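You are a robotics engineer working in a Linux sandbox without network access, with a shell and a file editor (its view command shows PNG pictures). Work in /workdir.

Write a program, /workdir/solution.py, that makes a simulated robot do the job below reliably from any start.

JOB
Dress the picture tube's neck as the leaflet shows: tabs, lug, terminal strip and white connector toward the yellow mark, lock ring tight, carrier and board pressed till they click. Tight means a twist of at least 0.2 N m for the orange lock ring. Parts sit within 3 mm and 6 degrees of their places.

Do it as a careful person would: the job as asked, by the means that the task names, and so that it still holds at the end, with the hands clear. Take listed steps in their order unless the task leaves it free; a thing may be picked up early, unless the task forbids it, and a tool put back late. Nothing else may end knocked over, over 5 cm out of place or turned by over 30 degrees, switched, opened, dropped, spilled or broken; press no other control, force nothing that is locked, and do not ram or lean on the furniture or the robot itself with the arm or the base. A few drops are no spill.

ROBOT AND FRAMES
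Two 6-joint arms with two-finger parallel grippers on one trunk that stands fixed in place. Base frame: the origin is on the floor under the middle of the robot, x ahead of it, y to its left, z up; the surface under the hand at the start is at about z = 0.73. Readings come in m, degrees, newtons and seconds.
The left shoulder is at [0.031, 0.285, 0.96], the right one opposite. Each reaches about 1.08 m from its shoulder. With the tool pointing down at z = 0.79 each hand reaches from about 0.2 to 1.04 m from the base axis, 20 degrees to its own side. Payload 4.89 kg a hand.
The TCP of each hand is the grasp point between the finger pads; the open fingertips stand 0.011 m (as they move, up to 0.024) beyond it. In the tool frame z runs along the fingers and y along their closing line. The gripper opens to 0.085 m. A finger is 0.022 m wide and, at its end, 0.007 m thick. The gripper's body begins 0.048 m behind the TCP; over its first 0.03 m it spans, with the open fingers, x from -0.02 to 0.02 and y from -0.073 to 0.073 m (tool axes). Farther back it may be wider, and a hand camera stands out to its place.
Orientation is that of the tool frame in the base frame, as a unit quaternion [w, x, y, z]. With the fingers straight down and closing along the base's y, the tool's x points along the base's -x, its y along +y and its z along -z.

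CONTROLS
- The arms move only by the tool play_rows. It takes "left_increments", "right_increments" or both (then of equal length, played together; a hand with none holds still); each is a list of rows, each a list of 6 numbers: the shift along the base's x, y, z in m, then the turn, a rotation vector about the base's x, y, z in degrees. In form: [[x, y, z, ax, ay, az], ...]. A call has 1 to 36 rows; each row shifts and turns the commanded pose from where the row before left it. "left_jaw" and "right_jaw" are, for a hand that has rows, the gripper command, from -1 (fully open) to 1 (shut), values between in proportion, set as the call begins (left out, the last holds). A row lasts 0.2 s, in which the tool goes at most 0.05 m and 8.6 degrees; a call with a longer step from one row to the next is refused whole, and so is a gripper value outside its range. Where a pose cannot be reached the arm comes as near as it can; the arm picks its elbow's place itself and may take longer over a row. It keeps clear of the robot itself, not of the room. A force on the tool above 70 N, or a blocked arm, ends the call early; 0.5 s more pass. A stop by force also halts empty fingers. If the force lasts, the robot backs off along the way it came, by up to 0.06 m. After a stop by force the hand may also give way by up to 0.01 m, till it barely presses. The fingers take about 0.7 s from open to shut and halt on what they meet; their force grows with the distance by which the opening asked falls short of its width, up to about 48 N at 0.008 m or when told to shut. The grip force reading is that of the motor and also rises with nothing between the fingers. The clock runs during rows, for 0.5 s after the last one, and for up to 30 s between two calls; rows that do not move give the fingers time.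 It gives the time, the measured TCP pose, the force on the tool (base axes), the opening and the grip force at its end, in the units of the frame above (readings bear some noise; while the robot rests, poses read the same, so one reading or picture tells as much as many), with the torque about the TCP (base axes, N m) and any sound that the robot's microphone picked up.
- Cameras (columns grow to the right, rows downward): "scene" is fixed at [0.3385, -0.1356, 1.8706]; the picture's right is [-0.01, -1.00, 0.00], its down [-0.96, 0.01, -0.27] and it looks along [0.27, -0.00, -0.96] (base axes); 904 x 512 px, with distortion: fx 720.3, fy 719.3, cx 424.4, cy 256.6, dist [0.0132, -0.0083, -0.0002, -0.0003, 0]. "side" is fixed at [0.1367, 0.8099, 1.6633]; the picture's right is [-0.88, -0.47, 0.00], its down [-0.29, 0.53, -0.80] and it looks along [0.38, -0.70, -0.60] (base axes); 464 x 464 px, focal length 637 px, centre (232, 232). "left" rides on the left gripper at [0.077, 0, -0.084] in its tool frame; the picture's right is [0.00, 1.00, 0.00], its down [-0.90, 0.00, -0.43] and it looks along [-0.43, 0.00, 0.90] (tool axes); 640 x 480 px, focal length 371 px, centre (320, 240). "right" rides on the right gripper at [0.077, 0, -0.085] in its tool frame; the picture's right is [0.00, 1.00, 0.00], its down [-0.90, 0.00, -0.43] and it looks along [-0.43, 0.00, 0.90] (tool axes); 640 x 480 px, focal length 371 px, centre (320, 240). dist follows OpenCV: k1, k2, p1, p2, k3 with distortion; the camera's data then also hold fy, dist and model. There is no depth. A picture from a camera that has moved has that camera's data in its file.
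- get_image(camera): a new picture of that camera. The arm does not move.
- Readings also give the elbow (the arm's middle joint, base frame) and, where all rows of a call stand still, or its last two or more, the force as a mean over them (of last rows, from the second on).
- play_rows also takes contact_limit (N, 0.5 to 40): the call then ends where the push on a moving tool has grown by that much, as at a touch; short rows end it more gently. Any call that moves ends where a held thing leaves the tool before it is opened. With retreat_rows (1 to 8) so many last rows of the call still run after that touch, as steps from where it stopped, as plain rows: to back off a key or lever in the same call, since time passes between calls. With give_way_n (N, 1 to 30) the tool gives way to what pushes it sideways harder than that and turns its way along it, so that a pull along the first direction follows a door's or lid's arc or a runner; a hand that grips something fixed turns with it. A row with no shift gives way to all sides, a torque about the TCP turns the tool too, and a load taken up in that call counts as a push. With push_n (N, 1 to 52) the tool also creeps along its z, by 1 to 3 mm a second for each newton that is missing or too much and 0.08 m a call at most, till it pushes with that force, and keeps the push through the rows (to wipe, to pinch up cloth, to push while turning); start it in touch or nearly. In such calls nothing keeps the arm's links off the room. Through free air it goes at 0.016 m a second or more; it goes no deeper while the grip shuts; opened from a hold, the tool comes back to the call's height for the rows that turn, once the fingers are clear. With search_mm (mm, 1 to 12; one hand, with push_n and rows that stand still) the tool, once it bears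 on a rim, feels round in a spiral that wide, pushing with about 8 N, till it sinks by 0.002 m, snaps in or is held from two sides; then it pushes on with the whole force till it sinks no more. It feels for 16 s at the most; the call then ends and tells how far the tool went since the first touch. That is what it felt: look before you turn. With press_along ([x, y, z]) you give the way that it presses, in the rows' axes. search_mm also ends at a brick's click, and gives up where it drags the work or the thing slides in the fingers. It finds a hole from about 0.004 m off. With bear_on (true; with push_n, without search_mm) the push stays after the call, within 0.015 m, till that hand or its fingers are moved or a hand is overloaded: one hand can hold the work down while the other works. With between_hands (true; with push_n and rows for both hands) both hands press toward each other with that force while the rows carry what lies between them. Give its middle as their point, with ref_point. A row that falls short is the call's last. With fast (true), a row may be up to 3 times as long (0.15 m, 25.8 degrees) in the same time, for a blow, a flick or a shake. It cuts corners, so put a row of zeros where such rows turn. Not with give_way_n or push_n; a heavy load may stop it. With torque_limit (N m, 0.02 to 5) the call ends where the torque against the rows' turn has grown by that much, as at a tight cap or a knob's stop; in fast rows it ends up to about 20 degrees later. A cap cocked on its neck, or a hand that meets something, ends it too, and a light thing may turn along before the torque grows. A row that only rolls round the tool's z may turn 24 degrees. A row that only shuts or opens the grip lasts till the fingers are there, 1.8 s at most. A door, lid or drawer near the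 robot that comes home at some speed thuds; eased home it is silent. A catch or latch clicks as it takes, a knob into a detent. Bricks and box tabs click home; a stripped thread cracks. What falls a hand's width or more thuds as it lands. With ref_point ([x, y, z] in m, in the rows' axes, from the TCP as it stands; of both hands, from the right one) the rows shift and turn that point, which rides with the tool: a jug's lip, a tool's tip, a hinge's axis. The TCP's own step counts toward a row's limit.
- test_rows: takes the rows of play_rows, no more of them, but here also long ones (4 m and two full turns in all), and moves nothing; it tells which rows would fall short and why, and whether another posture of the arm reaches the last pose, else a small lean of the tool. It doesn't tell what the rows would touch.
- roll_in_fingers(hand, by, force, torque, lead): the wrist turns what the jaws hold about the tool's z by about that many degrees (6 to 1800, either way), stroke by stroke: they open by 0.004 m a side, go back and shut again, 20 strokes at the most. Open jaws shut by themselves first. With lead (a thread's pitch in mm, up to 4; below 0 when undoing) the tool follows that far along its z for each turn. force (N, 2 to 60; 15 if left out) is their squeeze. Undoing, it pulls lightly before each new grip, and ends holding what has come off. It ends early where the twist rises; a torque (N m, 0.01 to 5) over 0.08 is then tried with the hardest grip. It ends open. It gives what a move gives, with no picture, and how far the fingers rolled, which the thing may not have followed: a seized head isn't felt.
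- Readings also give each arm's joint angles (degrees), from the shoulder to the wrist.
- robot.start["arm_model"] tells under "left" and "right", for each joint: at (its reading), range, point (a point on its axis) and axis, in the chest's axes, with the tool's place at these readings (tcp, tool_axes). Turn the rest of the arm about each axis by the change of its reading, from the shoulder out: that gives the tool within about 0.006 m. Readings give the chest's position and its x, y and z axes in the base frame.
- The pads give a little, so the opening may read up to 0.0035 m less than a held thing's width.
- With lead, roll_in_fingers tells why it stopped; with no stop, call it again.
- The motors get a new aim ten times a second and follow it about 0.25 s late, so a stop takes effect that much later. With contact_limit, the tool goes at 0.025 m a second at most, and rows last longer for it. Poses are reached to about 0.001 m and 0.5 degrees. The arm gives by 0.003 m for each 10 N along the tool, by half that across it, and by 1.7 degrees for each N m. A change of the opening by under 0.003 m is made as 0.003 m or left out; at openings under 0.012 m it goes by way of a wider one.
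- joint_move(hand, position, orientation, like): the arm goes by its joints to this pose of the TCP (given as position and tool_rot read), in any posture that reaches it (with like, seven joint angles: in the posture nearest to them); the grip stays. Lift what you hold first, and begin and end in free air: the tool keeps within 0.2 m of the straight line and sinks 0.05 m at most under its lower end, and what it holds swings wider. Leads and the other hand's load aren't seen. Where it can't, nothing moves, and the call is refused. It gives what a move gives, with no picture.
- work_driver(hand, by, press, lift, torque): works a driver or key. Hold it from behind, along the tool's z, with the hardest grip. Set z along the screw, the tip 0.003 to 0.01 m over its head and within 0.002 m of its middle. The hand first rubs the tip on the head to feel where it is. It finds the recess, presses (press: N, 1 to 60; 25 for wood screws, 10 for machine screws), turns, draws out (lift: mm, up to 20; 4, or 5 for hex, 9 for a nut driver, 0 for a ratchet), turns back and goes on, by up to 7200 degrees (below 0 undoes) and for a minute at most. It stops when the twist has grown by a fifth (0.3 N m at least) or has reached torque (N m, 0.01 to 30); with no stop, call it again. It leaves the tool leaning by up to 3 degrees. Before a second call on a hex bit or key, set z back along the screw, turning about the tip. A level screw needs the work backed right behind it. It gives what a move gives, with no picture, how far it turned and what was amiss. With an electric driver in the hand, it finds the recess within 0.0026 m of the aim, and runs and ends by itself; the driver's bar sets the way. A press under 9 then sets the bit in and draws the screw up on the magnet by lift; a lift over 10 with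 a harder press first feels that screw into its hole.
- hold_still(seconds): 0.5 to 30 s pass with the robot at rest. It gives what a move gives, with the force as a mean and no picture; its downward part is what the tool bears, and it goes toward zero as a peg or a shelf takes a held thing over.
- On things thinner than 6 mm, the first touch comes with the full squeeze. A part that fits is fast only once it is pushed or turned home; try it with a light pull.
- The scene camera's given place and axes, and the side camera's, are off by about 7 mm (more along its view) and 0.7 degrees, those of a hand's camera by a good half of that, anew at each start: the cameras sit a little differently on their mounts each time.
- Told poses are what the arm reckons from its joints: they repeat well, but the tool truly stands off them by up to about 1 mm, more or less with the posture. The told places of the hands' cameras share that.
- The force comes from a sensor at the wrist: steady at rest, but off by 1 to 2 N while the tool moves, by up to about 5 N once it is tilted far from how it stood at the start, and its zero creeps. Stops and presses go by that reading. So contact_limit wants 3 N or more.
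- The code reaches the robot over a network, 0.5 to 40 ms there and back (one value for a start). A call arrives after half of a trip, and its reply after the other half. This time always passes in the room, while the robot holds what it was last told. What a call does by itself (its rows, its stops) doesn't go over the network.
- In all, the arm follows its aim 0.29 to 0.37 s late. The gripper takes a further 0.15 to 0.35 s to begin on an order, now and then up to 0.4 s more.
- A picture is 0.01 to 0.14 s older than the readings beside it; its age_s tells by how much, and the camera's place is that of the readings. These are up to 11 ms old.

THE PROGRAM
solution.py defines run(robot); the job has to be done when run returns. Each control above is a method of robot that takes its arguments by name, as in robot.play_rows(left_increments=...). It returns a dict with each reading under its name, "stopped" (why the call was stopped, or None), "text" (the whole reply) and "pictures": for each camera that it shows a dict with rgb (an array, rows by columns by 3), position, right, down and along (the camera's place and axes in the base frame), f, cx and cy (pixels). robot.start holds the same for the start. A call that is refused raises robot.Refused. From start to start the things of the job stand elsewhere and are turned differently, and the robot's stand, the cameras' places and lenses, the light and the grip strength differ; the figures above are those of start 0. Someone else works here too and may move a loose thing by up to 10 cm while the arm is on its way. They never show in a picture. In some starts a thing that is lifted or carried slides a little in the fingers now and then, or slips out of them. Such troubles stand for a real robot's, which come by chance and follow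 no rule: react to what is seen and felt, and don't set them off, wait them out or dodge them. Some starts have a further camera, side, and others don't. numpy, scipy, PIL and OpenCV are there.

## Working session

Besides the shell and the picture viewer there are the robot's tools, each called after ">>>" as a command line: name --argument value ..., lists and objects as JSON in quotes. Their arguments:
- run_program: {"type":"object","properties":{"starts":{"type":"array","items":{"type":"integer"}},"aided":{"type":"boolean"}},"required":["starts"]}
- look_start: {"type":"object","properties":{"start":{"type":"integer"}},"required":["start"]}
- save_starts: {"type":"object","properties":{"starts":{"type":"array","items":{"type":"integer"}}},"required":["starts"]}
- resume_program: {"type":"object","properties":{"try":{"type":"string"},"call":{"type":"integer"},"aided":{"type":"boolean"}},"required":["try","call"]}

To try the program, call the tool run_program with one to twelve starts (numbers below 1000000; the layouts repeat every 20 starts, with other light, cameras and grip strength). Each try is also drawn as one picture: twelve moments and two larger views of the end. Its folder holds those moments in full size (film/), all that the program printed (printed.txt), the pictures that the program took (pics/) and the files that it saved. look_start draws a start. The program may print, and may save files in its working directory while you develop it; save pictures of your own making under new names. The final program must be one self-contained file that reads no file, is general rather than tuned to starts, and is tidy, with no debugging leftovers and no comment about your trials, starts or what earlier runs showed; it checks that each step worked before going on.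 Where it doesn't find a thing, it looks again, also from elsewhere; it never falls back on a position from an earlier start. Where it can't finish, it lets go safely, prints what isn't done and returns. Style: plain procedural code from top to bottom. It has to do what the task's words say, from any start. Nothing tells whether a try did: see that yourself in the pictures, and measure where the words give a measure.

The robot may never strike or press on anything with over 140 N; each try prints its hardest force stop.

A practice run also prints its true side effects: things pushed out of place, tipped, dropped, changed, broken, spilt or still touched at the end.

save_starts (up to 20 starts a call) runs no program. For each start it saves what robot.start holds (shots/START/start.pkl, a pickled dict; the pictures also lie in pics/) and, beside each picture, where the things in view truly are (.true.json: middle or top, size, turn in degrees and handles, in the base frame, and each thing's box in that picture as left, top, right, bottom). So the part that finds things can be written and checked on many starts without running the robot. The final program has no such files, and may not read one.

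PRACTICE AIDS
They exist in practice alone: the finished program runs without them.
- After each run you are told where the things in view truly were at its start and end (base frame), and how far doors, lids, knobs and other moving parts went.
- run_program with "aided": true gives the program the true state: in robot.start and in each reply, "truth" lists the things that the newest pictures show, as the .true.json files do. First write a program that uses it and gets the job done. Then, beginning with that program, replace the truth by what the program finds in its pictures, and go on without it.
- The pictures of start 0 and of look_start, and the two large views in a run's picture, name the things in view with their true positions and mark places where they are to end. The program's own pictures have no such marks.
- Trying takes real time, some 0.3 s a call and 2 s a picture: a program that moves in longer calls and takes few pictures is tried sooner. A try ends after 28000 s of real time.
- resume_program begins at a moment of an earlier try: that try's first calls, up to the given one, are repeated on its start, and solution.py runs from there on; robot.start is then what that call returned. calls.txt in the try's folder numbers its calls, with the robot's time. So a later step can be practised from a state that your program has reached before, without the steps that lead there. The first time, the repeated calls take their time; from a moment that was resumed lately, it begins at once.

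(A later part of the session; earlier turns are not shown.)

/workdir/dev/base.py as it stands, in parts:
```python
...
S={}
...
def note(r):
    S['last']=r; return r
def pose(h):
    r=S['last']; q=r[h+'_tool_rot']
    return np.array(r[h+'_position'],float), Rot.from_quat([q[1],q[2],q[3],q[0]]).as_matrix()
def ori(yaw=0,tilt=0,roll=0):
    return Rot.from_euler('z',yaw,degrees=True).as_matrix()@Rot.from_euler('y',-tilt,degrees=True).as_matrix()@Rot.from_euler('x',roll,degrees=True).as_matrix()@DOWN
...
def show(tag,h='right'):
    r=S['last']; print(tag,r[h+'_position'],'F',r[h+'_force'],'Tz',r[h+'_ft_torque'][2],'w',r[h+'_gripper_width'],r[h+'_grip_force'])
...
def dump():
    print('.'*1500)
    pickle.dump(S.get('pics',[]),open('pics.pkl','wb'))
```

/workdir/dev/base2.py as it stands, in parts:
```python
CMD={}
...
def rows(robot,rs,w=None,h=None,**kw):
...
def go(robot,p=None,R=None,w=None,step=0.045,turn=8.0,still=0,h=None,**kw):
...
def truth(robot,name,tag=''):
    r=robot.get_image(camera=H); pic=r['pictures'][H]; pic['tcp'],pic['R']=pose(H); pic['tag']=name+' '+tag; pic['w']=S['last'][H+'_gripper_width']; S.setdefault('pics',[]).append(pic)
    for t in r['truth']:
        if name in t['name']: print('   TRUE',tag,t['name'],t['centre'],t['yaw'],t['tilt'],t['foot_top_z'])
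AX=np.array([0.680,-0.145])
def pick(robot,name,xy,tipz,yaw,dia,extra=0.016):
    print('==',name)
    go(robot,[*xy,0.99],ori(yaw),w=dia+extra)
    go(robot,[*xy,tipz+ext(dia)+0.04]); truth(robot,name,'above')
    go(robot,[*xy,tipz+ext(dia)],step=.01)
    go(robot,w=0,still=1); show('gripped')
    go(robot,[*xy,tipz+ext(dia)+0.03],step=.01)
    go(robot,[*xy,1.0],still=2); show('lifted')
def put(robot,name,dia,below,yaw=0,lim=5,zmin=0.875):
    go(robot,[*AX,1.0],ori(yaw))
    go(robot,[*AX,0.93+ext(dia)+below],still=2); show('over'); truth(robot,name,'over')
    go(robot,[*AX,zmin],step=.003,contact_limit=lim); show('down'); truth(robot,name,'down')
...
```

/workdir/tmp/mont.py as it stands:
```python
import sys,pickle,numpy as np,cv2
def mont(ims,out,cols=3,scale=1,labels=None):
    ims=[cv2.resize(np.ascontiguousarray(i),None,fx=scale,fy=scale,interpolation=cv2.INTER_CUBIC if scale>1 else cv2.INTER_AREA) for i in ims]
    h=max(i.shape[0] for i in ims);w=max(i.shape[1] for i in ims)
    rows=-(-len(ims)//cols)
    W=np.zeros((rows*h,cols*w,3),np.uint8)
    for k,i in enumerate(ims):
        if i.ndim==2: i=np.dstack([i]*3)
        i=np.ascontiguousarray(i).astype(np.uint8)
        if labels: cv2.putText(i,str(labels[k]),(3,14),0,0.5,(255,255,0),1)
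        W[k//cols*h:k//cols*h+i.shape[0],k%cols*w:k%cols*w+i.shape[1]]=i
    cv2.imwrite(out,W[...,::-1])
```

```bash
cd /workdir; cut -c1-150 runs/006_start0/printed.txt | grep -v "TRUE above\|lifted\|TRUE open\|TRUE over\|^over" | head -90
```

```text
coil [0.8531, -0.37, 0.7646] F [0.5, -0.2, 0.2] Tz 0.02 w 0.0 35.0
coil up [0.8532, -0.3702, 0.98] F [0.2, -0.1, -0.6] Tz 0.0 w 0.0 35.5
   TRUE up black degaussing coil [0.829, -0.411, 0.741] -105.0 7 [0.727, 0.755]
coil down [0.6793, -0.0808, 0.8605] F [0.0, 1.0, 0.3] Tz -0.02 w 0.0 34.9
   TRUE down black degaussing coil [0.829, -0.411, 0.741] -105.0 7 [0.727, 0.755]
open [0.6793, -0.0802, 0.8628] F [0.5, 2.2, -0.2] Tz -0.01 w 0.0156 0.2
   TRUE end black degaussing coil [0.829, -0.411, 0.741] -105.0 7 [0.727, 0.755]
== yoke
gripped [0.759, 0.0056, 0.7909] F [-0.2, -0.5, 0.4] Tz 0.0 w 0.0272 48.2
down [0.6796, -0.1447, 0.8749] F [0.5, -0.4, -0.9] Tz 0.0 w 0.0272 47.3
   TRUE down copper deflection yoke [0.68, -0.145, 0.836] -90.0 0 [0.814, 0.858]
   TRUE end copper deflection yoke [0.68, -0.145, 0.833] -91.0 0 [0.811, 0.855]
== band
gripped [0.5981, 0.0282, 0.7791] F [0.7, -0.2, 0.5] Tz 0.01 w 0.0336 47.9
down [0.679, -0.145, 0.8757] F [0.6, -0.4, 0.4] Tz 0.01 w 0.0336 48.0
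   TRUE down steel clamp band [0.677, -0.145, 0.853] -90.0 0 [0.849, 0.857]
   TRUE end steel clamp band [0.676, -0.145, 0.849] -90.0 0 [0.845, 0.853]
== carrier
gripped [0.6804, 0.1033, 0.7827] F [0.3, -0.5, 0.5] Tz 0.0 w 0.0284 48.2
down [0.6795, -0.1445, 0.8876] F [-0.1, -0.6, 1.2] Tz 0.01 w 0.0284 48.7
   TRUE down black ring carrier [0.68, -0.145, 0.876] 90.0 0 [0.857, 0.895]
press [0.6796, -0.1445, 0.8875] F [-0.2, -0.7, 4.2] Tz 0.01 w 0.0284 48.0
press [0.6799, -0.1443, 0.8875] F [-0.4, -0.6, 6.4] Tz 0.0 w 0.0284 47.1
press [0.6796, -0.1449, 0.8875] F [0.2, 0.1, 8.2] Tz 0.0 w 0.0284 47.9
press [0.68, -0.1447, 0.8874] F [-2.0, -0.7, 12.6] Tz 0.01 w 0.0284 47.9
press [0.6799, -0.1445, 0.8873] F [-0.6, -1.1, 14.0] Tz 0.0 w 0.0284 47.7
   >> ['heard: snap']
press [0.6796, -0.1446, 0.8862] F [-1.9, -1.7, 17.0] Tz 0.01 w 0.0284 48.0
press [0.6797, -0.1447, 0.8862] F [-4.5, -2.1, 19.3] Tz 0.02 w 0.0284 47.8
press [0.6797, -0.1446, 0.8861] F [-5.2, -2.1, 23.5] Tz 0.0 w 0.0284 47.9
press [0.6796, -0.1446, 0.8861] F [-5.9, -2.3, 25.6] Tz -0.01 w 0.0284 47.7
press [0.6797, -0.1446, 0.8857] F [-6.3, -2.5, 28.6] Tz -0.02 w 0.0284 47.7
press [0.6799, -0.1444, 0.8843] F [-5.9, -2.7, 29.2] Tz -0.02 w 0.0284 47.8
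press [0.68, -0.1444, 0.8838] F [-3.5, -2.5, 29.2] Tz -0.01 w 0.0284 47.7
   TRUE pressed black ring carrier [0.68, -0.145, 0.875] 90.0 0 [0.856, 0.894]
relaxed [0.6801, -0.1445, 0.8838] F [3.1, -0.2, -0.4] Tz -0.01 w 0.0284 48.0
   TRUE end black ring carrier [0.68, -0.145, 0.875] 90.0 0 [0.856, 0.894]
== red
gripped [0.6799, -0.318, 0.7748] F [0.2, -0.6, 0.6] Tz 0.0 w 0.0416 48.2
down [0.6794, -0.1447, 0.9134] F [0.2, -0.2, -0.6] Tz 0.0 w 0.0416 48.0
   TRUE down red magnet ring [0.675, -0.145, 0.893] -90.0 3 [0.89, 0.897]
   TRUE end red magnet ring [0.673, -0.145, 0.862] -93.0 0 [0.86, 0.865]
== spacer
gripped [0.6809, -0.3929, 0.7764] F [0.3, -0.3, 0.4] Tz 0.0 w 0.0384 47.9
down [0.6792, -0.1445, 0.8888] F [0.1, -0.1, 1.2] Tz 0.01 w 0.0384 48.1
   TRUE down white spacer ring [0.599, 0.103, 0.754] -90.0 0 [0.752, 0.757]
   TRUE down white spacer ring [0.68, -0.145, 0.867] -90.0 0 [0.865, 0.87]
   TRUE end white spacer ring [0.599, 0.103, 0.754] -90.0 0 [0.752, 0.757]
   TRUE end white spacer ring [0.68, -0.145, 0.867] -90.0 0 [0.865, 0.87]
== green mag
gripped [0.6798, 0.0281, 0.7756] F [0.4, -0.4, 0.2] Tz 0.0 w 0.0416 47.5
down [0.6789, -0.1449, 0.8932] F [0.1, -0.5, 1.1] Tz 0.0 w 0.0416 47.4
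   TRUE down green magnet ring [0.673, -0.145, 0.872] -90.0 0 [0.87, 0.875]
   TRUE end green magnet ring [0.673, -0.145, 0.872] -90.0 0 [0.87, 0.875]
== spacer
gripped [0.5986, 0.103, 0.7755] F [0.0, -0.8, 0.3] Tz 0.01 w 0.0384 47.2
down [0.6792, -0.1449, 0.898] F [-0.7, -0.5, 1.6] Tz 0.01 w 0.0384 47.5
   TRUE down white spacer ring [0.68, -0.145, 0.877] -90.0 0 [0.875, 0.88]
   TRUE down white spacer ring [0.68, -0.145, 0.867] -90.0 0 [0.865, 0.87]
   TRUE end white spacer ring [0.68, -0.145, 0.877] -90.0 0 [0.875, 0.88]
   TRUE end white spacer ring [0.68, -0.145, 0.867] -90.0 0 [0.865, 0.87]
== blue
gripped [0.5984, -0.3176, 0.7757] F [-0.2, -0.5, 0.6] Tz 0.02 w 0.0416 47.5
down [0.6795, -0.1446, 0.903] F [-0.2, -0.5, 1.8] Tz 0.01 w 0.0416 48.1
   TRUE down blue magnet ring [0.673, -0.145, 0.882] -90.0 0 [0.879, 0.885]
   TRUE end blue magnet ring [0.673, -0.145, 0.882] -90.0 0 [0.879, 0.884]
== lock
gripped [0.5984, -0.3924, 0.7761] F [0.2, -0.3, 0.5] Tz 0.01 w 0.0436 47.6
down [0.6796, -0.1444, 0.913] F [-0.2, -0.7, 0.9] Tz 0.01 w 0.0436 47.9
   TRUE down orange lock ring [0.68, -0.145, 0.894] 90.0 0 [0.889, 0.899]
......................................................................................................................................................
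```

```bash
cd /workdir; head -2 runs/006_start0/printed.txt; tail -3 runs/006_start0/calls.txt; sed -i "s/print('.'\*1500)/print(' '*1500+'.')/" dev/base.py; cat > dev/exp2.py <<'E'
def run(robot):
    note(robot.start)
    print(robot.start['text'][-300:])
    for k in range(6):
        go(robot,w=.052,still=0)
        go(robot,R=ori(75)); go(robot,R=ori(150),turn=20)
        go(robot,w=0); show('grip')
        stop=False
        for j in range(5):
            r=rows(robot,[[0,0,0,0,0,-12]]*5,push_n=4,torque_limit=0.1); show('turn %d'%j)
            if r['stopped']: print(r['stopped']); stop=True; break
        truth(robot,'lock'); truth(robot,'blue')
        CMD.pop(H)
        if stop: break
        go(robot,w=.052); go(robot,R=ori(0),turn=20)
    for j in range(8):
        r=rows(robot,[[0,0,0,0,0,-2],[0]*6,[0]*6]); show('tight %d %s'%(j,r['right_joint angles'][6]))
    truth(robot,'ring')
    dump()
E
cat dev/base.py dev/base2.py dev/exp2.py > solution.py
```

```text
   TRUE above black degaussing coil [0.83, -0.429, 0.741] -110.0 7 [0.727, 0.755]
coil [0.8531, -0.37, 0.7646] F [0.5, -0.2, 0.2] Tz 0.02 w 0.0 35.0
178 247.6 s get_image
179 251.3 s play_rows
180 251.3 s get_image
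```

>>> resume_program --try "runs/006_start0" --call 179 --aided true

```text
start 0: the program ran to its end; ended at 332 s after 58 calls; force stops 0; side effects: crt blue is still touched; crt lock is still touched; picture: runs/007_start0/film.png
truly, at the start (base frame, m): black degaussing coil middle [0.83, -0.429, 0.741], turned -110.0 degrees; copper deflection yoke middle [0.76, 0.005, 0.752], turned -20.0 degrees; steel clamp band middle [0.596, 0.03, 0.756], turned -130.0 degrees; red magnet ring middle [0.677, -0.322, 0.754], turned -40.0 degrees; white spacer ring middle [0.599, 0.103, 0.754], turned -90.0 degrees; green magnet ring middle [0.675, 0.024, 0.754], turned -65.0 degrees; white spacer ring middle [0.681, -0.393, 0.754], turned -90.0 degrees; blue magnet ring middle [0.594, -0.313, 0.754], turned -125.0 degrees; black ring carrier middle [0.681, 0.103, 0.771], turned 90.0 degrees; orange lock ring middle [0.599, -0.393, 0.757], turned 90.0 degrees; green neck board middle [0.565, 0.158, 0.74], turned -90.0 degrees
truly, at the end (base frame, m): black degaussing coil middle [0.829, -0.411, 0.741], turned -105.0 degrees; copper deflection yoke middle [0.68, -0.145, 0.833], turned -91.0 degrees; steel clamp band middle [0.676, -0.145, 0.849], turned -90.0 degrees; red magnet ring middle [0.674, -0.142, 0.862], turned -116.0 degrees; white spacer ring middle [0.68, -0.144, 0.877], turned 175.0 degrees; green magnet ring middle [0.677, -0.138, 0.872], turned -155.0 degrees; white spacer ring middle [0.68, -0.144, 0.867], turned -149.0 degrees; blue magnet ring middle [0.687, -0.145, 0.882], turned 89.0 degrees; black ring carrier middle [0.68, -0.145, 0.875], turned 68.0 degrees; orange lock ring middle [0.68, -0.145, 0.889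], turned 58.0 degrees; green neck board middle [0.565, 0.158, 0.74], turned -90.0 degrees; picture tube leaflet middle [0.895, -0.097, 0.863], turned -90.0 degrees; folded teal t-shirt middle [0.533, 0.383, 0.759], turned -89.0 degrees; folded teal t-shirt middle [0.541, 0.386, 0.739], turned -91.0 degrees
] Tz 0.03 w 0.0436 47.6
tight 2 64.5 [0.6806, -0.145, 0.905] F [-0.4, -0.6, 0.1] Tz 0.03 w 0.0436 47.6
tight 3 66.5 [0.6805, -0.145, 0.905] F [0.0, -0.6, 0.0] Tz 0.03 w 0.0436 47.7
tight 4 68.6 [0.6805, -0.145, 0.905] F [-0.3, 0.0, -0.1] Tz 0.03 w 0.0436 47.6
tight 5 70.6 [0.6805, -0.145, 0.905] F [-0.4, -0.5, 0.0] Tz 0.02 w 0.0436 48.0
tight 6 72.6 [0.6805, -0.145, 0.905] F [-0.1, -0.8, 0.2] Tz 0.03 w 0.0436 47.1
tight 7 74.5 [0.6805, -0.145, 0.905] F [0.0, -0.6, 0.3] Tz 0.03 w 0.0436 47.6
   TRUE  red magnet ring [0.674, -0.142, 0.862] -116.0 0 [0.86, 0.865]
   TRUE  white spacer ring [0.68, -0.144, 0.877] 175.0 0 [0.874, 0.879]
   TRUE  green magnet ring [0.677, -0.138, 0.872] -155.0 0 [0.869, 0.874]
   TRUE  white spacer ring [0.68, -0.144, 0.867] -149.0 0 [0.864, 0.87]
   TRUE  blue magnet ring [0.687, -0.145, 0.882] 89.0 0 [0.879, 0.884]
   TRUE  black ring carrier [0.68, -0.145, 0.875] 68.0 0 [0.856, 0.894]
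   TRUE  orange lock ring [0.68, -0.145, 0.889] 58.0 0 [0.884, 0.894]
                                                                                                                                                                                                                                                                                                                                                                                                                                                                                                                                                                                                                                                                                                                                                                                                                                                                                                                                                                                                                                                                                                                                                                                                                                                                                                                                                                                                                                                                                                                                                            .
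```

```bash
cd /workdir; cut -c1-170 runs/007*/printed.txt | head -70
```

```text
he tool's z of: [160.0, -180.0]
chest position: [0.0002, -0.0001, 0.9602]
chest axes: [[1.0, 0.0, 0.0], [0.0, 1.0, 0.0], [0.0, 0.0, 1.0]]
stopped in row 16 (right hand): the force on the tool changed by as much as was asked; the commanded pose now lies on the row's line, as far along as the tool got
grip [0.6793, -0.1444, 0.9132] F [0.5, 2.2, 0.4] Tz -0.02 w 0.0436 47.3
turn 0 [0.68, -0.144, 0.913] F [3.5, 2.8, 3.8] Tz 0.02 w 0.0436 47.6
turn 1 [0.6803, -0.1443, 0.9127] F [2.7, 2.0, 3.5] Tz 0.02 w 0.0436 47.5
turn 2 [0.6804, -0.145, 0.9126] F [1.9, -0.6, 5.3] Tz 0.04 w 0.0436 47.9
turn 3 [0.68, -0.1452, 0.9123] F [1.5, 0.5, 3.0] Tz 0.04 w 0.0436 47.3
turn 4 [0.6797, -0.1446, 0.912] F [-0.7, -0.2, 4.5] Tz 0.03 w 0.0436 47.7
   TRUE  orange lock ring [0.68, -0.145, 0.893] 150.0 0 [0.888, 0.898]
   TRUE  blue magnet ring [0.673, -0.145, 0.882] -90.0 0 [0.879, 0.884]
grip [0.6793, -0.1441, 0.9104] F [0.2, 2.7, 1.8] Tz -0.01 w 0.0436 47.7
turn 0 [0.6799, -0.1436, 0.9101] F [0.6, 2.5, 3.6] Tz 0.03 w 0.0436 47.7
turn 1 [0.6807, -0.144, 0.9098] F [3.4, 2.0, 3.7] Tz 0.03 w 0.0436 47.9
turn 2 [0.6807, -0.1449, 0.9097] F [4.4, -0.6, 5.3] Tz 0.02 w 0.0436 47.4
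turn 3 [0.6801, -0.1453, 0.9093] F [0.9, -2.3, 4.4] Tz 0.03 w 0.0436 48.1
turn 4 [0.6792, -0.1451, 0.9093] F [-1.1, 0.0, 4.4] Tz 0.03 w 0.0436 47.3
   TRUE  orange lock ring [0.68, -0.145, 0.891] -150.0 0 [0.886, 0.896]
   TRUE  blue magnet ring [0.673, -0.145, 0.882] -90.0 0 [0.88, 0.885]
grip [0.6797, -0.1447, 0.9077] F [0.2, -0.2, 0.1] Tz -0.01 w 0.0436 47.7
turn 0 [0.6798, -0.1441, 0.9074] F [3.6, 2.4, 3.6] Tz 0.03 w 0.0436 47.7
turn 1 [0.6802, -0.1442, 0.9071] F [2.7, 1.0, 4.2] Tz 0.04 w 0.0436 47.2
turn 2 [0.6803, -0.1446, 0.9069] F [1.8, -1.0, 3.6] Tz 0.03 w 0.0436 47.0
turn 3 [0.6799, -0.1447, 0.9068] F [1.2, -0.5, 3.8] Tz 0.03 w 0.0436 47.6
turn 4 [0.6796, -0.1446, 0.9066] F [-0.2, 0.1, 2.7] Tz 0.02 w 0.0436 47.1
   TRUE  orange lock ring [0.68, -0.145, 0.89] -90.0 0 [0.885, 0.895]
   TRUE  blue magnet ring [0.673, -0.145, 0.882] -90.0 0 [0.88, 0.885]
grip [0.6794, -0.1443, 0.9058] F [0.2, -0.4, 0.5] Tz 0.01 w 0.0436 47.7
turn 0 [0.6799, -0.144, 0.9054] F [-0.2, 1.8, 2.7] Tz 0.04 w 0.0436 47.3
turn 1 [0.6804, -0.1441, 0.9052] F [2.6, 2.3, 4.3] Tz 0.07 w 0.0436 48.3
turn 2 [0.6807, -0.1448, 0.905] F [1.9, -0.2, 4.1] Tz 0.05 w 0.0436 47.8
   >> ['stopped in row 3 (right hand): the torque grew by the amount asked; the commanded pose is ']
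turn 3 [0.6806, -0.145, 0.905] F [-0.1, 0.0, 1.1] Tz -0.05 w 0.0436 47.4
stopped in row 3 (right hand): the torque grew by the amount asked; the commanded pose is now the measured one
   TRUE  orange lock ring [0.68, -0.145, 0.889] 74.0 0 [0.884, 0.894]
   TRUE  blue magnet ring [0.687, -0.143, 0.882] 105.0 0 [0.879, 0.884]
tight 0 60.5 [0.6806, -0.145, 0.905] F [0.4, -0.4, 0.2] Tz 0.04 w 0.0436 47.7
tight 1 62.6 [0.6806, -0.145, 0.905] F [-0.1, -0.6, 0.1] Tz 0.03 w 0.0436 47.6
tight 2 64.5 [0.6806, -0.145, 0.905] F [-0.4, -0.6, 0.1] Tz 0.03 w 0.0436 47.6
tight 3 66.5 [0.6805, -0.145, 0.905] F [0.0, -0.6, 0.0] Tz 0.03 w 0.0436 47.7
tight 4 68.6 [0.6805, -0.145, 0.905] F [-0.3, 0.0, -0.1] Tz 0.03 w 0.0436 47.6
tight 5 70.6 [0.6805, -0.145, 0.905] F [-0.4, -0.5, 0.0] Tz 0.02 w 0.0436 48.0
tight 6 72.6 [0.6805, -0.145, 0.905] F [-0.1, -0.8, 0.2] Tz 0.03 w 0.0436 47.1
tight 7 74.5 [0.6805, -0.145, 0.905] F [0.0, -0.6, 0.3] Tz 0.03 w 0.0436 47.6
   TRUE  red magnet ring [0.674, -0.142, 0.862] -116.0 0 [0.86, 0.865]
   TRUE  white spacer ring [0.68, -0.144, 0.877] 175.0 0 [0.874, 0.879]
   TRUE  green magnet ring [0.677, -0.138, 0.872] -155.0 0 [0.869, 0.874]
   TRUE  white spacer ring [0.68, -0.144, 0.867] -149.0 0 [0.864, 0.87]
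   TRUE  blue magnet ring [0.687, -0.145, 0.882] 89.0 0 [0.879, 0.884]
   TRUE  black ring carrier [0.68, -0.145, 0.875] 68.0 0 [0.856, 0.894]
   TRUE  orange lock ring [0.68, -0.145, 0.889] 58.0 0 [0.884, 0.894]
                                                                                                                                                                          
```

```bash
cd /workdir; cat >> dev/base2.py <<'E'
def yaws(robot):
    r=robot.get_image(camera=H)
    print('   YAWS',' '.join('%s %.0f/%.3f'%(t['name'].split()[0]+t['name'][-2:],t['yaw'],t['centre'][2]) for t in r['truth'] if t['centre'][2]>.78 and 'leaf' not in t['name']))
E
cat > dev/exp2.py <<'E'
def run(robot):
    note(robot.start)
    z=0.916
    for k in range(6):
        go(robot,w=.052,still=0)
        go(robot,[*AX,z],R=ori(0),turn=8); go(robot,R=ori(150),turn=8)
        go(robot,w=0); show('grip')
        stop=False
        for j in range(5):
            a=12 if k<3 else 3
            r=rows(robot,[[0,0,-0.0015*a/360,0,0,-a]]*(60//a),torque_limit=0.08); z-=0.00025
            if k>2: show('turn %d'%j); yaws(robot)
            if r['stopped']: stop=True; break
        yaws(robot)
        CMD[H]=(np.array([*AX,z]),ori(-150))
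        if stop: break
    for j in range(25):
        r=rows(robot,[[0,0,0,0,0,-2],[0]*6,[0]*6]); show('tight %d %s'%(j,r['right_joint angles'][6]))
        if j%4==0: yaws(robot)
        if abs(r['right_ft_torque'][2])>.9: break
    yaws(robot)
    dump()
E
cat dev/base.py dev/base2.py dev/exp2.py > solution.py
```

```text
(no output)
```

>>> resume_program --try "runs/006_start0" --call 179 --aided true

```text
start 0: the program ran to its end; ended at 369 s after 74 calls; force stops 0; side effects: crt lock is still touched; picture: runs/008_start0/film.png
truly, at the start (base frame, m): black degaussing coil middle [0.83, -0.429, 0.741], turned -110.0 degrees; copper deflection yoke middle [0.76, 0.005, 0.752], turned -20.0 degrees; steel clamp band middle [0.596, 0.03, 0.756], turned -130.0 degrees; red magnet ring middle [0.677, -0.322, 0.754], turned -40.0 degrees; white spacer ring middle [0.599, 0.103, 0.754], turned -90.0 degrees; green magnet ring middle [0.675, 0.024, 0.754], turned -65.0 degrees; white spacer ring middle [0.681, -0.393, 0.754], turned -90.0 degrees; blue magnet ring middle [0.594, -0.313, 0.754], turned -125.0 degrees; black ring carrier middle [0.681, 0.103, 0.771], turned 90.0 degrees; orange lock ring middle [0.599, -0.393, 0.757], turned 90.0 degrees; green neck board middle [0.565, 0.158, 0.74], turned -90.0 degrees
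truly, at the end (base frame, m): black degaussing coil middle [0.829, -0.411, 0.741], turned -105.0 degrees; copper deflection yoke middle [0.68, -0.145, 0.833], turned -91.0 degrees; steel clamp band middle [0.676, -0.145, 0.849], turned -90.0 degrees; red magnet ring middle [0.675, -0.14, 0.862], turned -142.0 degrees; white spacer ring middle [0.68, -0.145, 0.877], turned -139.0 degrees; green magnet ring middle [0.675, -0.14, 0.872], turned -138.0 degrees; white spacer ring middle [0.68, -0.144, 0.867], turned -138.0 degrees; blue magnet ring middle [0.675, -0.139, 0.882], turned -139.0 degrees; black ring carrier middle [0.68, -0.145, 0.875], turned 42.0 degrees; orange lock ring middle [0.68, -0.145, 0.889], turned 48.0 degrees; green neck board middle [0.565, 0.158, 0.74], turned -90.0 degrees; picture tube leaflet middle [0.895, -0.097, 0.863], turned -90.0 degrees; folded teal t-shirt middle [0.533, 0.383, 0.759], turned -89.0 degrees; folded teal t-shirt middle [0.541, 0.386, 0.739], turned -91.0 degrees
 19 74.6 [0.6802, -0.1442, 0.9079] F [0.4, -0.9, 0.3] Tz 0.04 w 0.0436 47.5
tight 20 76.7 [0.6802, -0.1442, 0.9079] F [0.0, -0.8, 0.1] Tz 0.04 w 0.0436 47.3
   YAWS copperke -91/0.833 steelnd -90/0.849 redng -134/0.862 whiteng -131/0.877 greenng -131/0.872 whiteng -131/0.867 blueng -132/0.882 blacker 50/0.875 orangeng 56/0.889
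tight 21 78.6 [0.6802, -0.1442, 0.9079] F [0.1, -0.8, 0.0] Tz 0.03 w 0.0436 47.6
tight 22 80.6 [0.6802, -0.1442, 0.9079] F [0.2, -0.6, 0.4] Tz 0.04 w 0.0436 47.7
tight 23 82.5 [0.6803, -0.1442, 0.9079] F [-0.2, -0.7, 0.4] Tz 0.03 w 0.0436 48.0
tight 24 84.7 [0.6803, -0.1442, 0.9079] F [0.2, -0.4, 0.1] Tz 0.04 w 0.0436 47.7
   YAWS copperke -91/0.833 steelnd -90/0.849 redng -142/0.862 whiteng -139/0.877 greenng -138/0.872 whiteng -138/0.867 blueng -139/0.882 blacker 42/0.875 orangeng 48/0.889
   YAWS copperke -91/0.833 steelnd -90/0.849 redng -142/0.862 whiteng -139/0.877 greenng -138/0.872 whiteng -138/0.867 blueng -139/0.882 blacker 42/0.875 orangeng 48/0.889
                                                                                                                                                                                                                                                                                                                                                                                                                                                                                                                                                                                                                                                                                                                                                                                                                                                                                                                                                                                                                                                                                                                                                                                                                                                                                                                                                                                                                                                                                                                                                            .
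```

```bash
cd /workdir; cut -c1-200 runs/008*/printed.txt | sed 's/copperke.*redng/redng/; s/w 0.04.*//' | head -70
```

```text
grip [0.6807, -0.1448, 0.9162] F [0.0, -0.2, -0.4] Tz -0.01 
   YAWS redng -93/0.862 whiteng -90/0.877 greenng -90/0.872 whiteng -90/0.867 blueng -90/0.882 blacker 90/0.875 orangeng 150/0.893
grip [0.6806, -0.1449, 0.9135] F [0.2, -0.3, 0.0] Tz -0.01 
   YAWS redng -93/0.862 whiteng -90/0.877 greenng -90/0.872 whiteng -90/0.867 blueng -90/0.882 blacker 90/0.875 orangeng -150/0.891
grip [0.6806, -0.1451, 0.9112] F [0.2, -0.1, 0.1] Tz -0.02 
   YAWS redng -93/0.862 whiteng -90/0.877 greenng -90/0.872 whiteng -90/0.867 blueng -90/0.882 blacker 90/0.875 orangeng -90/0.890
grip [0.6805, -0.1447, 0.9087] F [0.0, -0.5, 0.0] Tz 0.0 
turn 0 [0.68, -0.145, 0.9084] F [0.0, -0.8, 0.3] Tz 0.04 
   YAWS redng -93/0.862 whiteng -90/0.877 greenng -90/0.872 whiteng -90/0.867 blueng -90/0.882 blacker 90/0.875 orangeng -150/0.890
turn 1 [0.6798, -0.1449, 0.9083] F [-3.8, -0.3, 0.9] Tz 0.04 
   YAWS redng -93/0.862 whiteng -90/0.877 greenng -90/0.872 whiteng -90/0.867 blueng -90/0.882 blacker 90/0.875 orangeng 150/0.890
   >> ['stopped in row 18 (right hand): the torque grew by the amount asked; the commanded pose is']
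turn 2 [0.6798, -0.1444, 0.9081] F [-0.1, 0.0, 0.0] Tz -0.06 
   YAWS redng -95/0.862 whiteng -92/0.877 greenng -91/0.872 whiteng -91/0.867 blueng -92/0.882 blacker 89/0.875 orangeng 98/0.889
   YAWS redng -95/0.862 whiteng -92/0.877 greenng -91/0.872 whiteng -91/0.867 blueng -92/0.882 blacker 89/0.875 orangeng 98/0.889
tight 0 36.6 [0.6799, -0.1443, 0.9079] F [-0.1, -0.6, -0.1] Tz 0.05 
   YAWS redng -96/0.862 whiteng -94/0.877 greenng -93/0.872 whiteng -93/0.867 blueng -94/0.882 blacker 87/0.875 orangeng 97/0.889
tight 1 38.6 [0.6799, -0.1443, 0.9079] F [-0.1, -0.7, 0.1] Tz 0.05 
tight 2 40.5 [0.6799, -0.1443, 0.9079] F [-0.4, -0.5, -0.2] Tz 0.04 
tight 3 42.5 [0.68, -0.1443, 0.9079] F [0.1, -0.4, 0.2] Tz 0.04 
tight 4 44.6 [0.68, -0.1443, 0.9079] F [0.0, -0.3, 0.1] Tz 0.03 
   YAWS redng -103/0.862 whiteng -101/0.877 greenng -100/0.872 whiteng -100/0.867 blueng -101/0.882 blacker 80/0.875 orangeng 89/0.889
tight 5 46.5 [0.68, -0.1442, 0.9079] F [0.3, -0.4, -0.1] Tz 0.04 
tight 6 48.7 [0.68, -0.1442, 0.9079] F [0.2, -0.5, -0.1] Tz 0.02 
tight 7 50.7 [0.68, -0.1442, 0.9079] F [0.1, -0.7, 0.1] Tz 0.03 
tight 8 52.6 [0.68, -0.1442, 0.9079] F [0.1, -0.5, 0.3] Tz 0.04 
   YAWS redng -111/0.862 whiteng -108/0.877 greenng -107/0.872 whiteng -108/0.867 blueng -108/0.882 blacker 73/0.875 orangeng 81/0.889
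tight 9 54.8 [0.68, -0.1442, 0.9079] F [0.3, -0.8, 0.2] Tz 0.04 
tight 10 56.7 [0.6801, -0.1442, 0.9079] F [0.1, -0.8, 0.2] Tz 0.03 
tight 11 58.6 [0.6801, -0.1442, 0.9079] F [0.1, -0.5, 0.4] Tz 0.04 
tight 12 60.6 [0.6801, -0.1442, 0.9079] F [0.4, -0.6, 0.2] Tz 0.03 
   YAWS redng -118/0.862 whiteng -115/0.877 greenng -115/0.872 whiteng -115/0.867 blueng -116/0.882 blacker 65/0.875 orangeng 73/0.889
tight 13 62.7 [0.6801, -0.1442, 0.9079] F [0.2, -0.6, 0.4] Tz 0.02 
tight 14 64.7 [0.6801, -0.1442, 0.9079] F [0.4, -0.5, 0.1] Tz 0.03 
tight 15 66.7 [0.6801, -0.1442, 0.9079] F [0.2, -0.6, 0.2] Tz 0.03 
tight 16 68.8 [0.6801, -0.1442, 0.9079] F [0.2, -0.7, 0.2] Tz 0.04 
   YAWS redng -126/0.862 whiteng -124/0.877 greenng -123/0.872 whiteng -123/0.867 blueng -124/0.882 blacker 57/0.875 orangeng 64/0.889
tight 17 70.6 [0.6802, -0.1442, 0.9079] F [0.0, -0.6, 0.2] Tz 0.03 
tight 18 72.6 [0.6802, -0.1442, 0.9079] F [-0.1, -0.4, 0.4] Tz 0.04 
tight 19 74.6 [0.6802, -0.1442, 0.9079] F [0.4, -0.9, 0.3] Tz 0.04 
tight 20 76.7 [0.6802, -0.1442, 0.9079] F [0.0, -0.8, 0.1] Tz 0.04 
   YAWS redng -134/0.862 whiteng -131/0.877 greenng -131/0.872 whiteng -131/0.867 blueng -132/0.882 blacker 50/0.875 orangeng 56/0.889
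tight 21 78.6 [0.6802, -0.1442, 0.9079] F [0.1, -0.8, 0.0] Tz 0.03 
tight 22 80.6 [0.6802, -0.1442, 0.9079] F [0.2, -0.6, 0.4] Tz 0.04 
tight 23 82.5 [0.6803, -0.1442, 0.9079] F [-0.2, -0.7, 0.4] Tz 0.03 
tight 24 84.7 [0.6803, -0.1442, 0.9079] F [0.2, -0.4, 0.1] Tz 0.04 
   YAWS redng -142/0.862 whiteng -139/0.877 greenng -138/0.872 whiteng -138/0.867 blueng -139/0.882 blacker 42/0.875 orangeng 48/0.889
   YAWS redng -142/0.862 whiteng -139/0.877 greenng -138/0.872 whiteng -138/0.867 blueng -139/0.882 blacker 42/0.875 orangeng 48/0.889
                                                                                                                                                                                                        
```

```bash
cd /workdir; grep -n "" runs/008_start0/calls.txt | sed -n '1,2p;215,222p'; tail -1 runs/008_start0/calls.txt;  sed -i "s/print(' '\*1500+'.')/print('\\\\n'*1500+'.')/" dev/base.py; cat > dev/exp2.py <<'E'
def run(robot):
    note(robot.start)
    for a in (1,4,12):
        go(robot,w=.052,still=0); go(robot,[*AX,.908],R=ori(0)); go(robot,R=ori(150)); go(robot,w=0)
        for lim in (.06,.1,.14,.18,.22,.3,.4):
            j0=S['last']['right_joint angles'][6]
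            r=rows(robot,[[0,0,0,0,0,-a]]*max(3,20//a),torque_limit=lim); show('a %d lim %.2f turned %.1f'%(a,lim,r['right_joint angles'][6]-j0)); yaws(robot)
            if not r['stopped']: break
        CMD.pop(H); 
        print(rows(robot,[[0,0,0,0,0,-a]]*3,torque_limit=.02)['stopped'])
    dump()
E
cat dev/base.py dev/base2.py dev/exp2.py > solution.py
```

```text
1:1 2.1 s play_rows
2:2 4.9 s play_rows
215:215 329.3 s get_image
216:216 333.9 s play_rows
217:217 333.9 s get_image
218:218 338.3 s play_rows
219:219 338.3 s get_image
220:220 338.3 s get_image
221:221 339.5 s play_rows
222:222 339.6 s get_image
253 369.0 s get_image
```

>>> resume_program --try "runs/008_start0" --call 219 --aided true

```text
start 0: the program ran to its end; ended at 395 s after 47 calls; force stops 0; side effects: crt lock is still touched; picture: runs/009_start0/film.png
truly, at the start (base frame, m): black degaussing coil middle [0.83, -0.429, 0.741], turned -110.0 degrees; copper deflection yoke middle [0.76, 0.005, 0.752], turned -20.0 degrees; steel clamp band middle [0.596, 0.03, 0.756], turned -130.0 degrees; red magnet ring middle [0.677, -0.322, 0.754], turned -40.0 degrees; white spacer ring middle [0.599, 0.103, 0.754], turned -90.0 degrees; green magnet ring middle [0.675, 0.024, 0.754], turned -65.0 degrees; white spacer ring middle [0.681, -0.393, 0.754], turned -90.0 degrees; blue magnet ring middle [0.594, -0.313, 0.754], turned -125.0 degrees; black ring carrier middle [0.681, 0.103, 0.771], turned 90.0 degrees; orange lock ring middle [0.599, -0.393, 0.757], turned 90.0 degrees; green neck board middle [0.565, 0.158, 0.74], turned -90.0 degrees
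truly, at the end (base frame, m): black degaussing coil middle [0.829, -0.411, 0.741], turned -105.0 degrees; copper deflection yoke middle [0.68, -0.145, 0.833], turned -91.0 degrees; steel clamp band middle [0.676, -0.145, 0.849], turned -90.0 degrees; red magnet ring middle [0.676, -0.139, 0.862], turned -145.0 degrees; white spacer ring middle [0.68, -0.145, 0.877], turned -141.0 degrees; green magnet ring middle [0.676, -0.14, 0.872], turned -141.0 degrees; white spacer ring middle [0.68, -0.145, 0.867], turned -141.0 degrees; blue magnet ring middle [0.677, -0.14, 0.882], turned -142.0 degrees; black ring carrier middle [0.68, -0.145, 0.875], turned 38.0 degrees; orange lock ring middle [0.68, -0.145, 0.889], turned 25.0 degrees; green neck board middle [0.565, 0.158, 0.74], turned -90.0 degrees; picture tube leaflet middle [0.895, -0.097, 0.863], turned -90.0 degrees; folded teal t-shirt middle [0.533, 0.383, 0.759], turned -89.0 degrees; folded teal t-shirt middle [0.541, 0.386, 0.739], turned -91.0 degrees
867 blueng -141/0.882 blacker 40/0.875 orangeng 36/0.889
   >> ['stopped in row 3 (right hand): the torque grew by the amount asked; the commanded pose is ']
a 12 lim 0.30 turned 4.9 [0.6801, -0.1446, 0.908] F [0.3, -0.2, 0.3] Tz -0.14 w 0.0424 43.4
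   YAWS copperke -91/0.833 steelnd -90/0.849 redng -145/0.862 whiteng -141/0.877 greenng -140/0.872 whiteng -141/0.867 blueng -142/0.882 blacker 39/0.875 orangeng 32/0.889
   >> ['stopped in row 3 (right hand): the torque grew by the amount asked; the commanded pose is ']
a 12 lim 0.40 turned 6.4 [0.68, -0.1446, 0.908] F [-0.4, -0.5, 0.1] Tz -0.08 w 0.0424 42.5
   YAWS copperke -91/0.833 steelnd -90/0.849 redng -146/0.862 whiteng -142/0.877 greenng -141/0.872 whiteng -141/0.867 blueng -143/0.882 blacker 38/0.875 orangeng 26/0.889
   >> ['stopped in row 2 (right hand): the torque grew by the amount asked; the commanded pose is ']
stopped in row 2 (right hand): the torque grew by the amount asked; the commanded pose is now the measured one




























































































































































































































































































































































































































































































































































































































































































































































































































































































































































































































































































































































































































































































































































































































































































































































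.
```

```bash
cd /workdir; cut -c1-200 runs/009*/printed.txt | grep -v ">>"| sed 's/YAWS.*blueng/blueng/; s/w 0.04.*//' | grep . | head -70
```

```text
a 1 lim 0.06 turned 0.5 [0.6809, -0.1449, 0.9081] F [0.0, -0.7, 0.1] Tz -0.06 
   blueng -92/0.882 blacker 88/0.875 orangeng 98/0.889
a 1 lim 0.10 turned 1.0 [0.6809, -0.1449, 0.9081] F [0.1, -0.4, 0.1] Tz -0.03 
   blueng -94/0.882 blacker 87/0.875 orangeng 97/0.889
a 1 lim 0.14 turned 19.8 [0.6808, -0.1451, 0.9081] F [-0.1, -0.3, -0.2] Tz 0.03 
   blueng -113/0.882 blacker 68/0.875 orangeng 77/0.889
stopped in row 2 (right hand): the torque grew by the amount asked; the commanded pose is now the measured one
a 4 lim 0.06 turned 0.7 [0.6806, -0.1449, 0.908] F [0.1, -0.7, 0.1] Tz -0.07 
   blueng -115/0.882 blacker 66/0.875 orangeng 76/0.889
a 4 lim 0.10 turned 1.1 [0.6806, -0.1449, 0.908] F [-0.3, -0.1, 0.1] Tz -0.06 
   blueng -116/0.882 blacker 65/0.875 orangeng 75/0.889
a 4 lim 0.14 turned 2.8 [0.6806, -0.1449, 0.908] F [-0.1, -0.5, 0.3] Tz -0.05 
   blueng -117/0.882 blacker 64/0.875 orangeng 72/0.889
a 4 lim 0.18 turned 7.1 [0.6806, -0.1449, 0.908] F [-0.5, -0.6, 0.7] Tz -0.06 
   blueng -120/0.882 blacker 61/0.875 orangeng 65/0.889
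a 4 lim 0.22 turned 7.2 [0.6806, -0.145, 0.908] F [-0.2, -0.7, 0.2] Tz -0.05 
   blueng -124/0.882 blacker 57/0.875 orangeng 57/0.889
a 4 lim 0.30 turned 19.5 [0.6804, -0.145, 0.908] F [-0.1, -0.5, 0.2] Tz 0.04 
   blueng -139/0.882 blacker 42/0.875 orangeng 38/0.889
stopped in row 2 (right hand): the torque grew by the amount asked; the commanded pose is now the measured one
a 12 lim 0.06 turned 0.7 [0.6801, -0.1446, 0.9081] F [-0.3, 0.3, -0.2] Tz -0.09 
   blueng -140/0.882 blacker 41/0.875 orangeng 37/0.889
a 12 lim 0.10 turned 0.8 [0.6801, -0.1446, 0.9081] F [0.2, -0.7, 0.2] Tz -0.08 
   blueng -140/0.882 blacker 41/0.875 orangeng 38/0.889
a 12 lim 0.14 turned 1.7 [0.6801, -0.1446, 0.9081] F [-0.2, 0.0, 0.1] Tz -0.1 
   blueng -141/0.882 blacker 40/0.875 orangeng 41/0.889
a 12 lim 0.18 turned 1.4 [0.6801, -0.1446, 0.9081] F [-0.3, -0.3, -0.1] Tz -0.06 
   blueng -140/0.882 blacker 41/0.875 orangeng 40/0.889
a 12 lim 0.22 turned 3.7 [0.6801, -0.1446, 0.9081] F [-0.3, -0.6, 0.0] Tz -0.07 
   blueng -141/0.882 blacker 40/0.875 orangeng 36/0.889
a 12 lim 0.30 turned 4.9 [0.6801, -0.1446, 0.908] F [0.3, -0.2, 0.3] Tz -0.14 
   blueng -142/0.882 blacker 39/0.875 orangeng 32/0.889
a 12 lim 0.40 turned 6.4 [0.68, -0.1446, 0.908] F [-0.4, -0.5, 0.1] Tz -0.08 
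   blueng -143/0.882 blacker 38/0.875 orangeng 26/0.889
stopped in row 2 (right hand): the torque grew by the amount asked; the commanded pose is now the measured one
.
```

```bash
cd /workdir; sed -i "s/print('\\\\n'\*1500+'.')/print(' '*1500+'.')/" dev/base.py; grep -n 1500 dev/base.py; cat > dev/exp2.py <<'E'
def run(robot):
    note(robot.start)
    for lim in (.4,.4,.6,.9):
        go(robot,w=.052,still=0); go(robot,[*AX,.908],R=ori(30)); go(robot,w=0)
        j0=S['last']['right_joint angles'][6]
        r=rows(robot,[[0,0,0,0,0,-20]]*3,torque_limit=lim); show('lim %.2f turned %.1f'%(lim,r['right_joint angles'][6]-j0)); yaws(robot)
        CMD.pop(H)
    go(robot,w=.052); go(robot,[*AX,.99],ori(0))
    pick(robot,'board',[.565,.158],.7392,0,.048); put(robot,'board',.048,.01)
    for k in range(14):
        go(robot,CMD[H][0]+[0,0,-.0015],still=2); show('press')
        if S['last']['right_force'][2]>40 or 'heard' in S['last']['text']: break
    print([ (k,v) for k,v in S['last'].items() if k=='heard'])
    truth(robot,'board','pressed')
    go(robot,[*AX,pose(H)[0][2]]); show('relaxed')
    go(robot,w=.06);go(robot,[*AX,.99]); truth(robot,'board','end')
    go(robot,[0.60,-0.145,0.98],ori(0,64.5),w=.085)
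    go(robot,[0.62,-0.145,0.91],ori(0,64.5)); truth(robot,'board','side')
    dump()
E
cat dev/base.py dev/base2.py dev/exp2.py > solution.py
```

```text
35:    print(' '*1500+'.')
```

>>> resume_program --try "runs/008_start0" --call 219 --aided true

```text
start 0: the program ran to its end; ended at 395 s after 49 calls; force stops 0; side effects: none; picture: runs/010_start0/film.png
truly, at the start (base frame, m): black degaussing coil middle [0.83, -0.429, 0.741], turned -110.0 degrees; copper deflection yoke middle [0.76, 0.005, 0.752], turned -20.0 degrees; steel clamp band middle [0.596, 0.03, 0.756], turned -130.0 degrees; red magnet ring middle [0.677, -0.322, 0.754], turned -40.0 degrees; white spacer ring middle [0.599, 0.103, 0.754], turned -90.0 degrees; green magnet ring middle [0.675, 0.024, 0.754], turned -65.0 degrees; white spacer ring middle [0.681, -0.393, 0.754], turned -90.0 degrees; blue magnet ring middle [0.594, -0.313, 0.754], turned -125.0 degrees; black ring carrier middle [0.681, 0.103, 0.771], turned 90.0 degrees; orange lock ring middle [0.599, -0.393, 0.757], turned 90.0 degrees; green neck board middle [0.565, 0.158, 0.74], turned -90.0 degrees
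truly, at the end (base frame, m): black degaussing coil middle [0.829, -0.411, 0.741], turned -105.0 degrees; copper deflection yoke middle [0.68, -0.145, 0.833], turned -91.0 degrees; steel clamp band middle [0.676, -0.145, 0.849], turned -90.0 degrees; red magnet ring middle [0.673, -0.144, 0.862], turned -100.0 degrees; white spacer ring middle [0.68, -0.145, 0.877], turned -97.0 degrees; green magnet ring middle [0.673, -0.144, 0.872], turned -97.0 degrees; white spacer ring middle [0.68, -0.145, 0.867], turned -97.0 degrees; blue magnet ring middle [0.673, -0.144, 0.882], turned -98.0 degrees; black ring carrier middle [0.68, -0.145, 0.875], turned 83.0 degrees; orange lock ring middle [0.68, -0.145, 0.889], turned 62.0 degrees; green neck board middle [0.68, -0.145, 0.922], turned -90.0 degrees; picture tube leaflet middle [0.895, -0.097, 0.863], turned -90.0 degrees; folded teal t-shirt middle [0.533, 0.383, 0.759], turned -89.0 degrees; folded teal t-shirt middle [0.541, 0.386, 0.739], turned -91.0 degrees
 -0.1448, 0.9446] F [0.1, -0.4, 1.7] Tz 0.01 w 0.0484 47.3
   TRUE down green neck board [0.68, -0.145, 0.924] -90.0 0 [0.913, 0.934]
press [0.6802, -0.1448, 0.9446] F [-0.3, -0.8, 3.3] Tz 0.0 w 0.0484 47.5
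press [0.6804, -0.1447, 0.9445] F [-0.3, -0.8, 7.1] Tz 0.01 w 0.0484 47.4
press [0.6807, -0.1446, 0.9445] F [-0.5, -0.9, 9.2] Tz 0.01 w 0.0484 47.7
press [0.6809, -0.1444, 0.9445] F [-1.5, -1.3, 13.3] Tz 0.01 w 0.0484 47.2
press [0.6807, -0.1448, 0.9445] F [0.1, 0.2, 15.0] Tz 0.01 w 0.0484 47.1
press [0.6807, -0.1446, 0.9443] F [-0.3, -1.1, 18.9] Tz 0.0 w 0.0484 47.2
   >> ['heard: snap']
press [0.6803, -0.1446, 0.9436] F [-1.2, -1.4, 19.5] Tz -0.03 w 0.0484 47.4
[('heard', 'snap')]
   TRUE pressed green neck board [0.68, -0.145, 0.922] -90.0 0 [0.912, 0.933]
relaxed [0.6804, -0.1446, 0.9436] F [0.3, -0.1, 1.0] Tz -0.04 w 0.0484 47.0
   TRUE end green neck board [0.68, -0.145, 0.922] -90.0 0 [0.912, 0.933]
   TRUE side green neck board [0.68, -0.145, 0.922] -90.0 0 [0.912, 0.933]
                                                                                                                                                                                                                                                                                                                                                                                                                                                                                                                                                                                                                                                                                                                                                                                                                                                                                                                                                                                                                                                                                                                                                                                                                                                                                                                                                                                                                                                                                                                                                            .
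```

```bash
cd /workdir; cut -c1-200 runs/010*/printed.txt | grep -v "torque grew"| sed 's/YAWS.*blueng/blueng/' | grep "[a-z]" | head -70; cd tmp; python3 -c "
from mont import *
P=pickle.load(open('../runs/006_start0/pics.pkl','rb'))+pickle.load(open('../runs/010_start0/pics.pkl','rb'))
Q=[p for p in P if p['tag'] in ('yoke over','band over','carrier over','red over','lock over','board over','board side','yoke end','band end','board end','blue end')]+[p for p in P if p['tag']=='spacer over'][:1]
mont([p['rgb'][::-1,::-1][30:400,170:470] for p in Q],'a.png',6,1,[p['tag'] for p in Q])
"
```

```text
lim 0.40 turned 36.5 [0.6802, -0.1445, 0.9081] F [0.0, 0.1, 0.0] Tz -0.22 w 0.0424 44.5
   blueng -95/0.882 blacker 86/0.875 orangeng 69/0.889
lim 0.40 turned 12.7 [0.6798, -0.1446, 0.9082] F [0.4, 0.2, 0.0] Tz -0.34 w 0.0424 44.9
   blueng -95/0.882 blacker 86/0.875 orangeng 63/0.889
lim 0.60 turned 24.7 [0.6797, -0.1446, 0.9084] F [0.3, -0.3, 0.2] Tz -0.44 w 0.0424 42.8
   blueng -97/0.882 blacker 83/0.875 orangeng 50/0.889
lim 0.90 turned 12.4 [0.6798, -0.1446, 0.9086] F [0.2, -0.4, 0.6] Tz -0.59 w 0.0428 40.2
   blueng -99/0.882 blacker 82/0.875 orangeng 60/0.889
== board
   TRUE above green neck board [0.565, 0.158, 0.74] -90.0 0 [0.73, 0.751]
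gripped [0.565, 0.1581, 0.7613] F [-0.5, -0.7, 2.6] Tz -0.03 w 0.0488 47.6
lifted [0.5645, 0.1579, 0.9997] F [-0.2, -0.7, -0.1] Tz -0.01 w 0.0488 47.6
over [0.6794, -0.145, 0.9609] F [0.0, -0.5, 0.3] Tz 0.0 w 0.0484 46.9
   TRUE over green neck board [0.679, -0.145, 0.94] -90.0 0 [0.93, 0.95]
down [0.6802, -0.1448, 0.9446] F [0.1, -0.4, 1.7] Tz 0.01 w 0.0484 47.3
   TRUE down green neck board [0.68, -0.145, 0.924] -90.0 0 [0.913, 0.934]
press [0.6802, -0.1448, 0.9446] F [-0.3, -0.8, 3.3] Tz 0.0 w 0.0484 47.5
press [0.6804, -0.1447, 0.9445] F [-0.3, -0.8, 7.1] Tz 0.01 w 0.0484 47.4
press [0.6807, -0.1446, 0.9445] F [-0.5, -0.9, 9.2] Tz 0.01 w 0.0484 47.7
press [0.6809, -0.1444, 0.9445] F [-1.5, -1.3, 13.3] Tz 0.01 w 0.0484 47.2
press [0.6807, -0.1448, 0.9445] F [0.1, 0.2, 15.0] Tz 0.01 w 0.0484 47.1
press [0.6807, -0.1446, 0.9443] F [-0.3, -1.1, 18.9] Tz 0.0 w 0.0484 47.2
   >> ['heard: snap']
press [0.6803, -0.1446, 0.9436] F [-1.2, -1.4, 19.5] Tz -0.03 w 0.0484 47.4
[('heard', 'snap')]
   TRUE pressed green neck board [0.68, -0.145, 0.922] -90.0 0 [0.912, 0.933]
relaxed [0.6804, -0.1446, 0.9436] F [0.3, -0.1, 1.0] Tz -0.04 w 0.0484 47.0
   TRUE end green neck board [0.68, -0.145, 0.922] -90.0 0 [0.912, 0.933]
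   TRUE side green neck board [0.68, -0.145, 0.922] -90.0 0 [0.912, 0.933]
```

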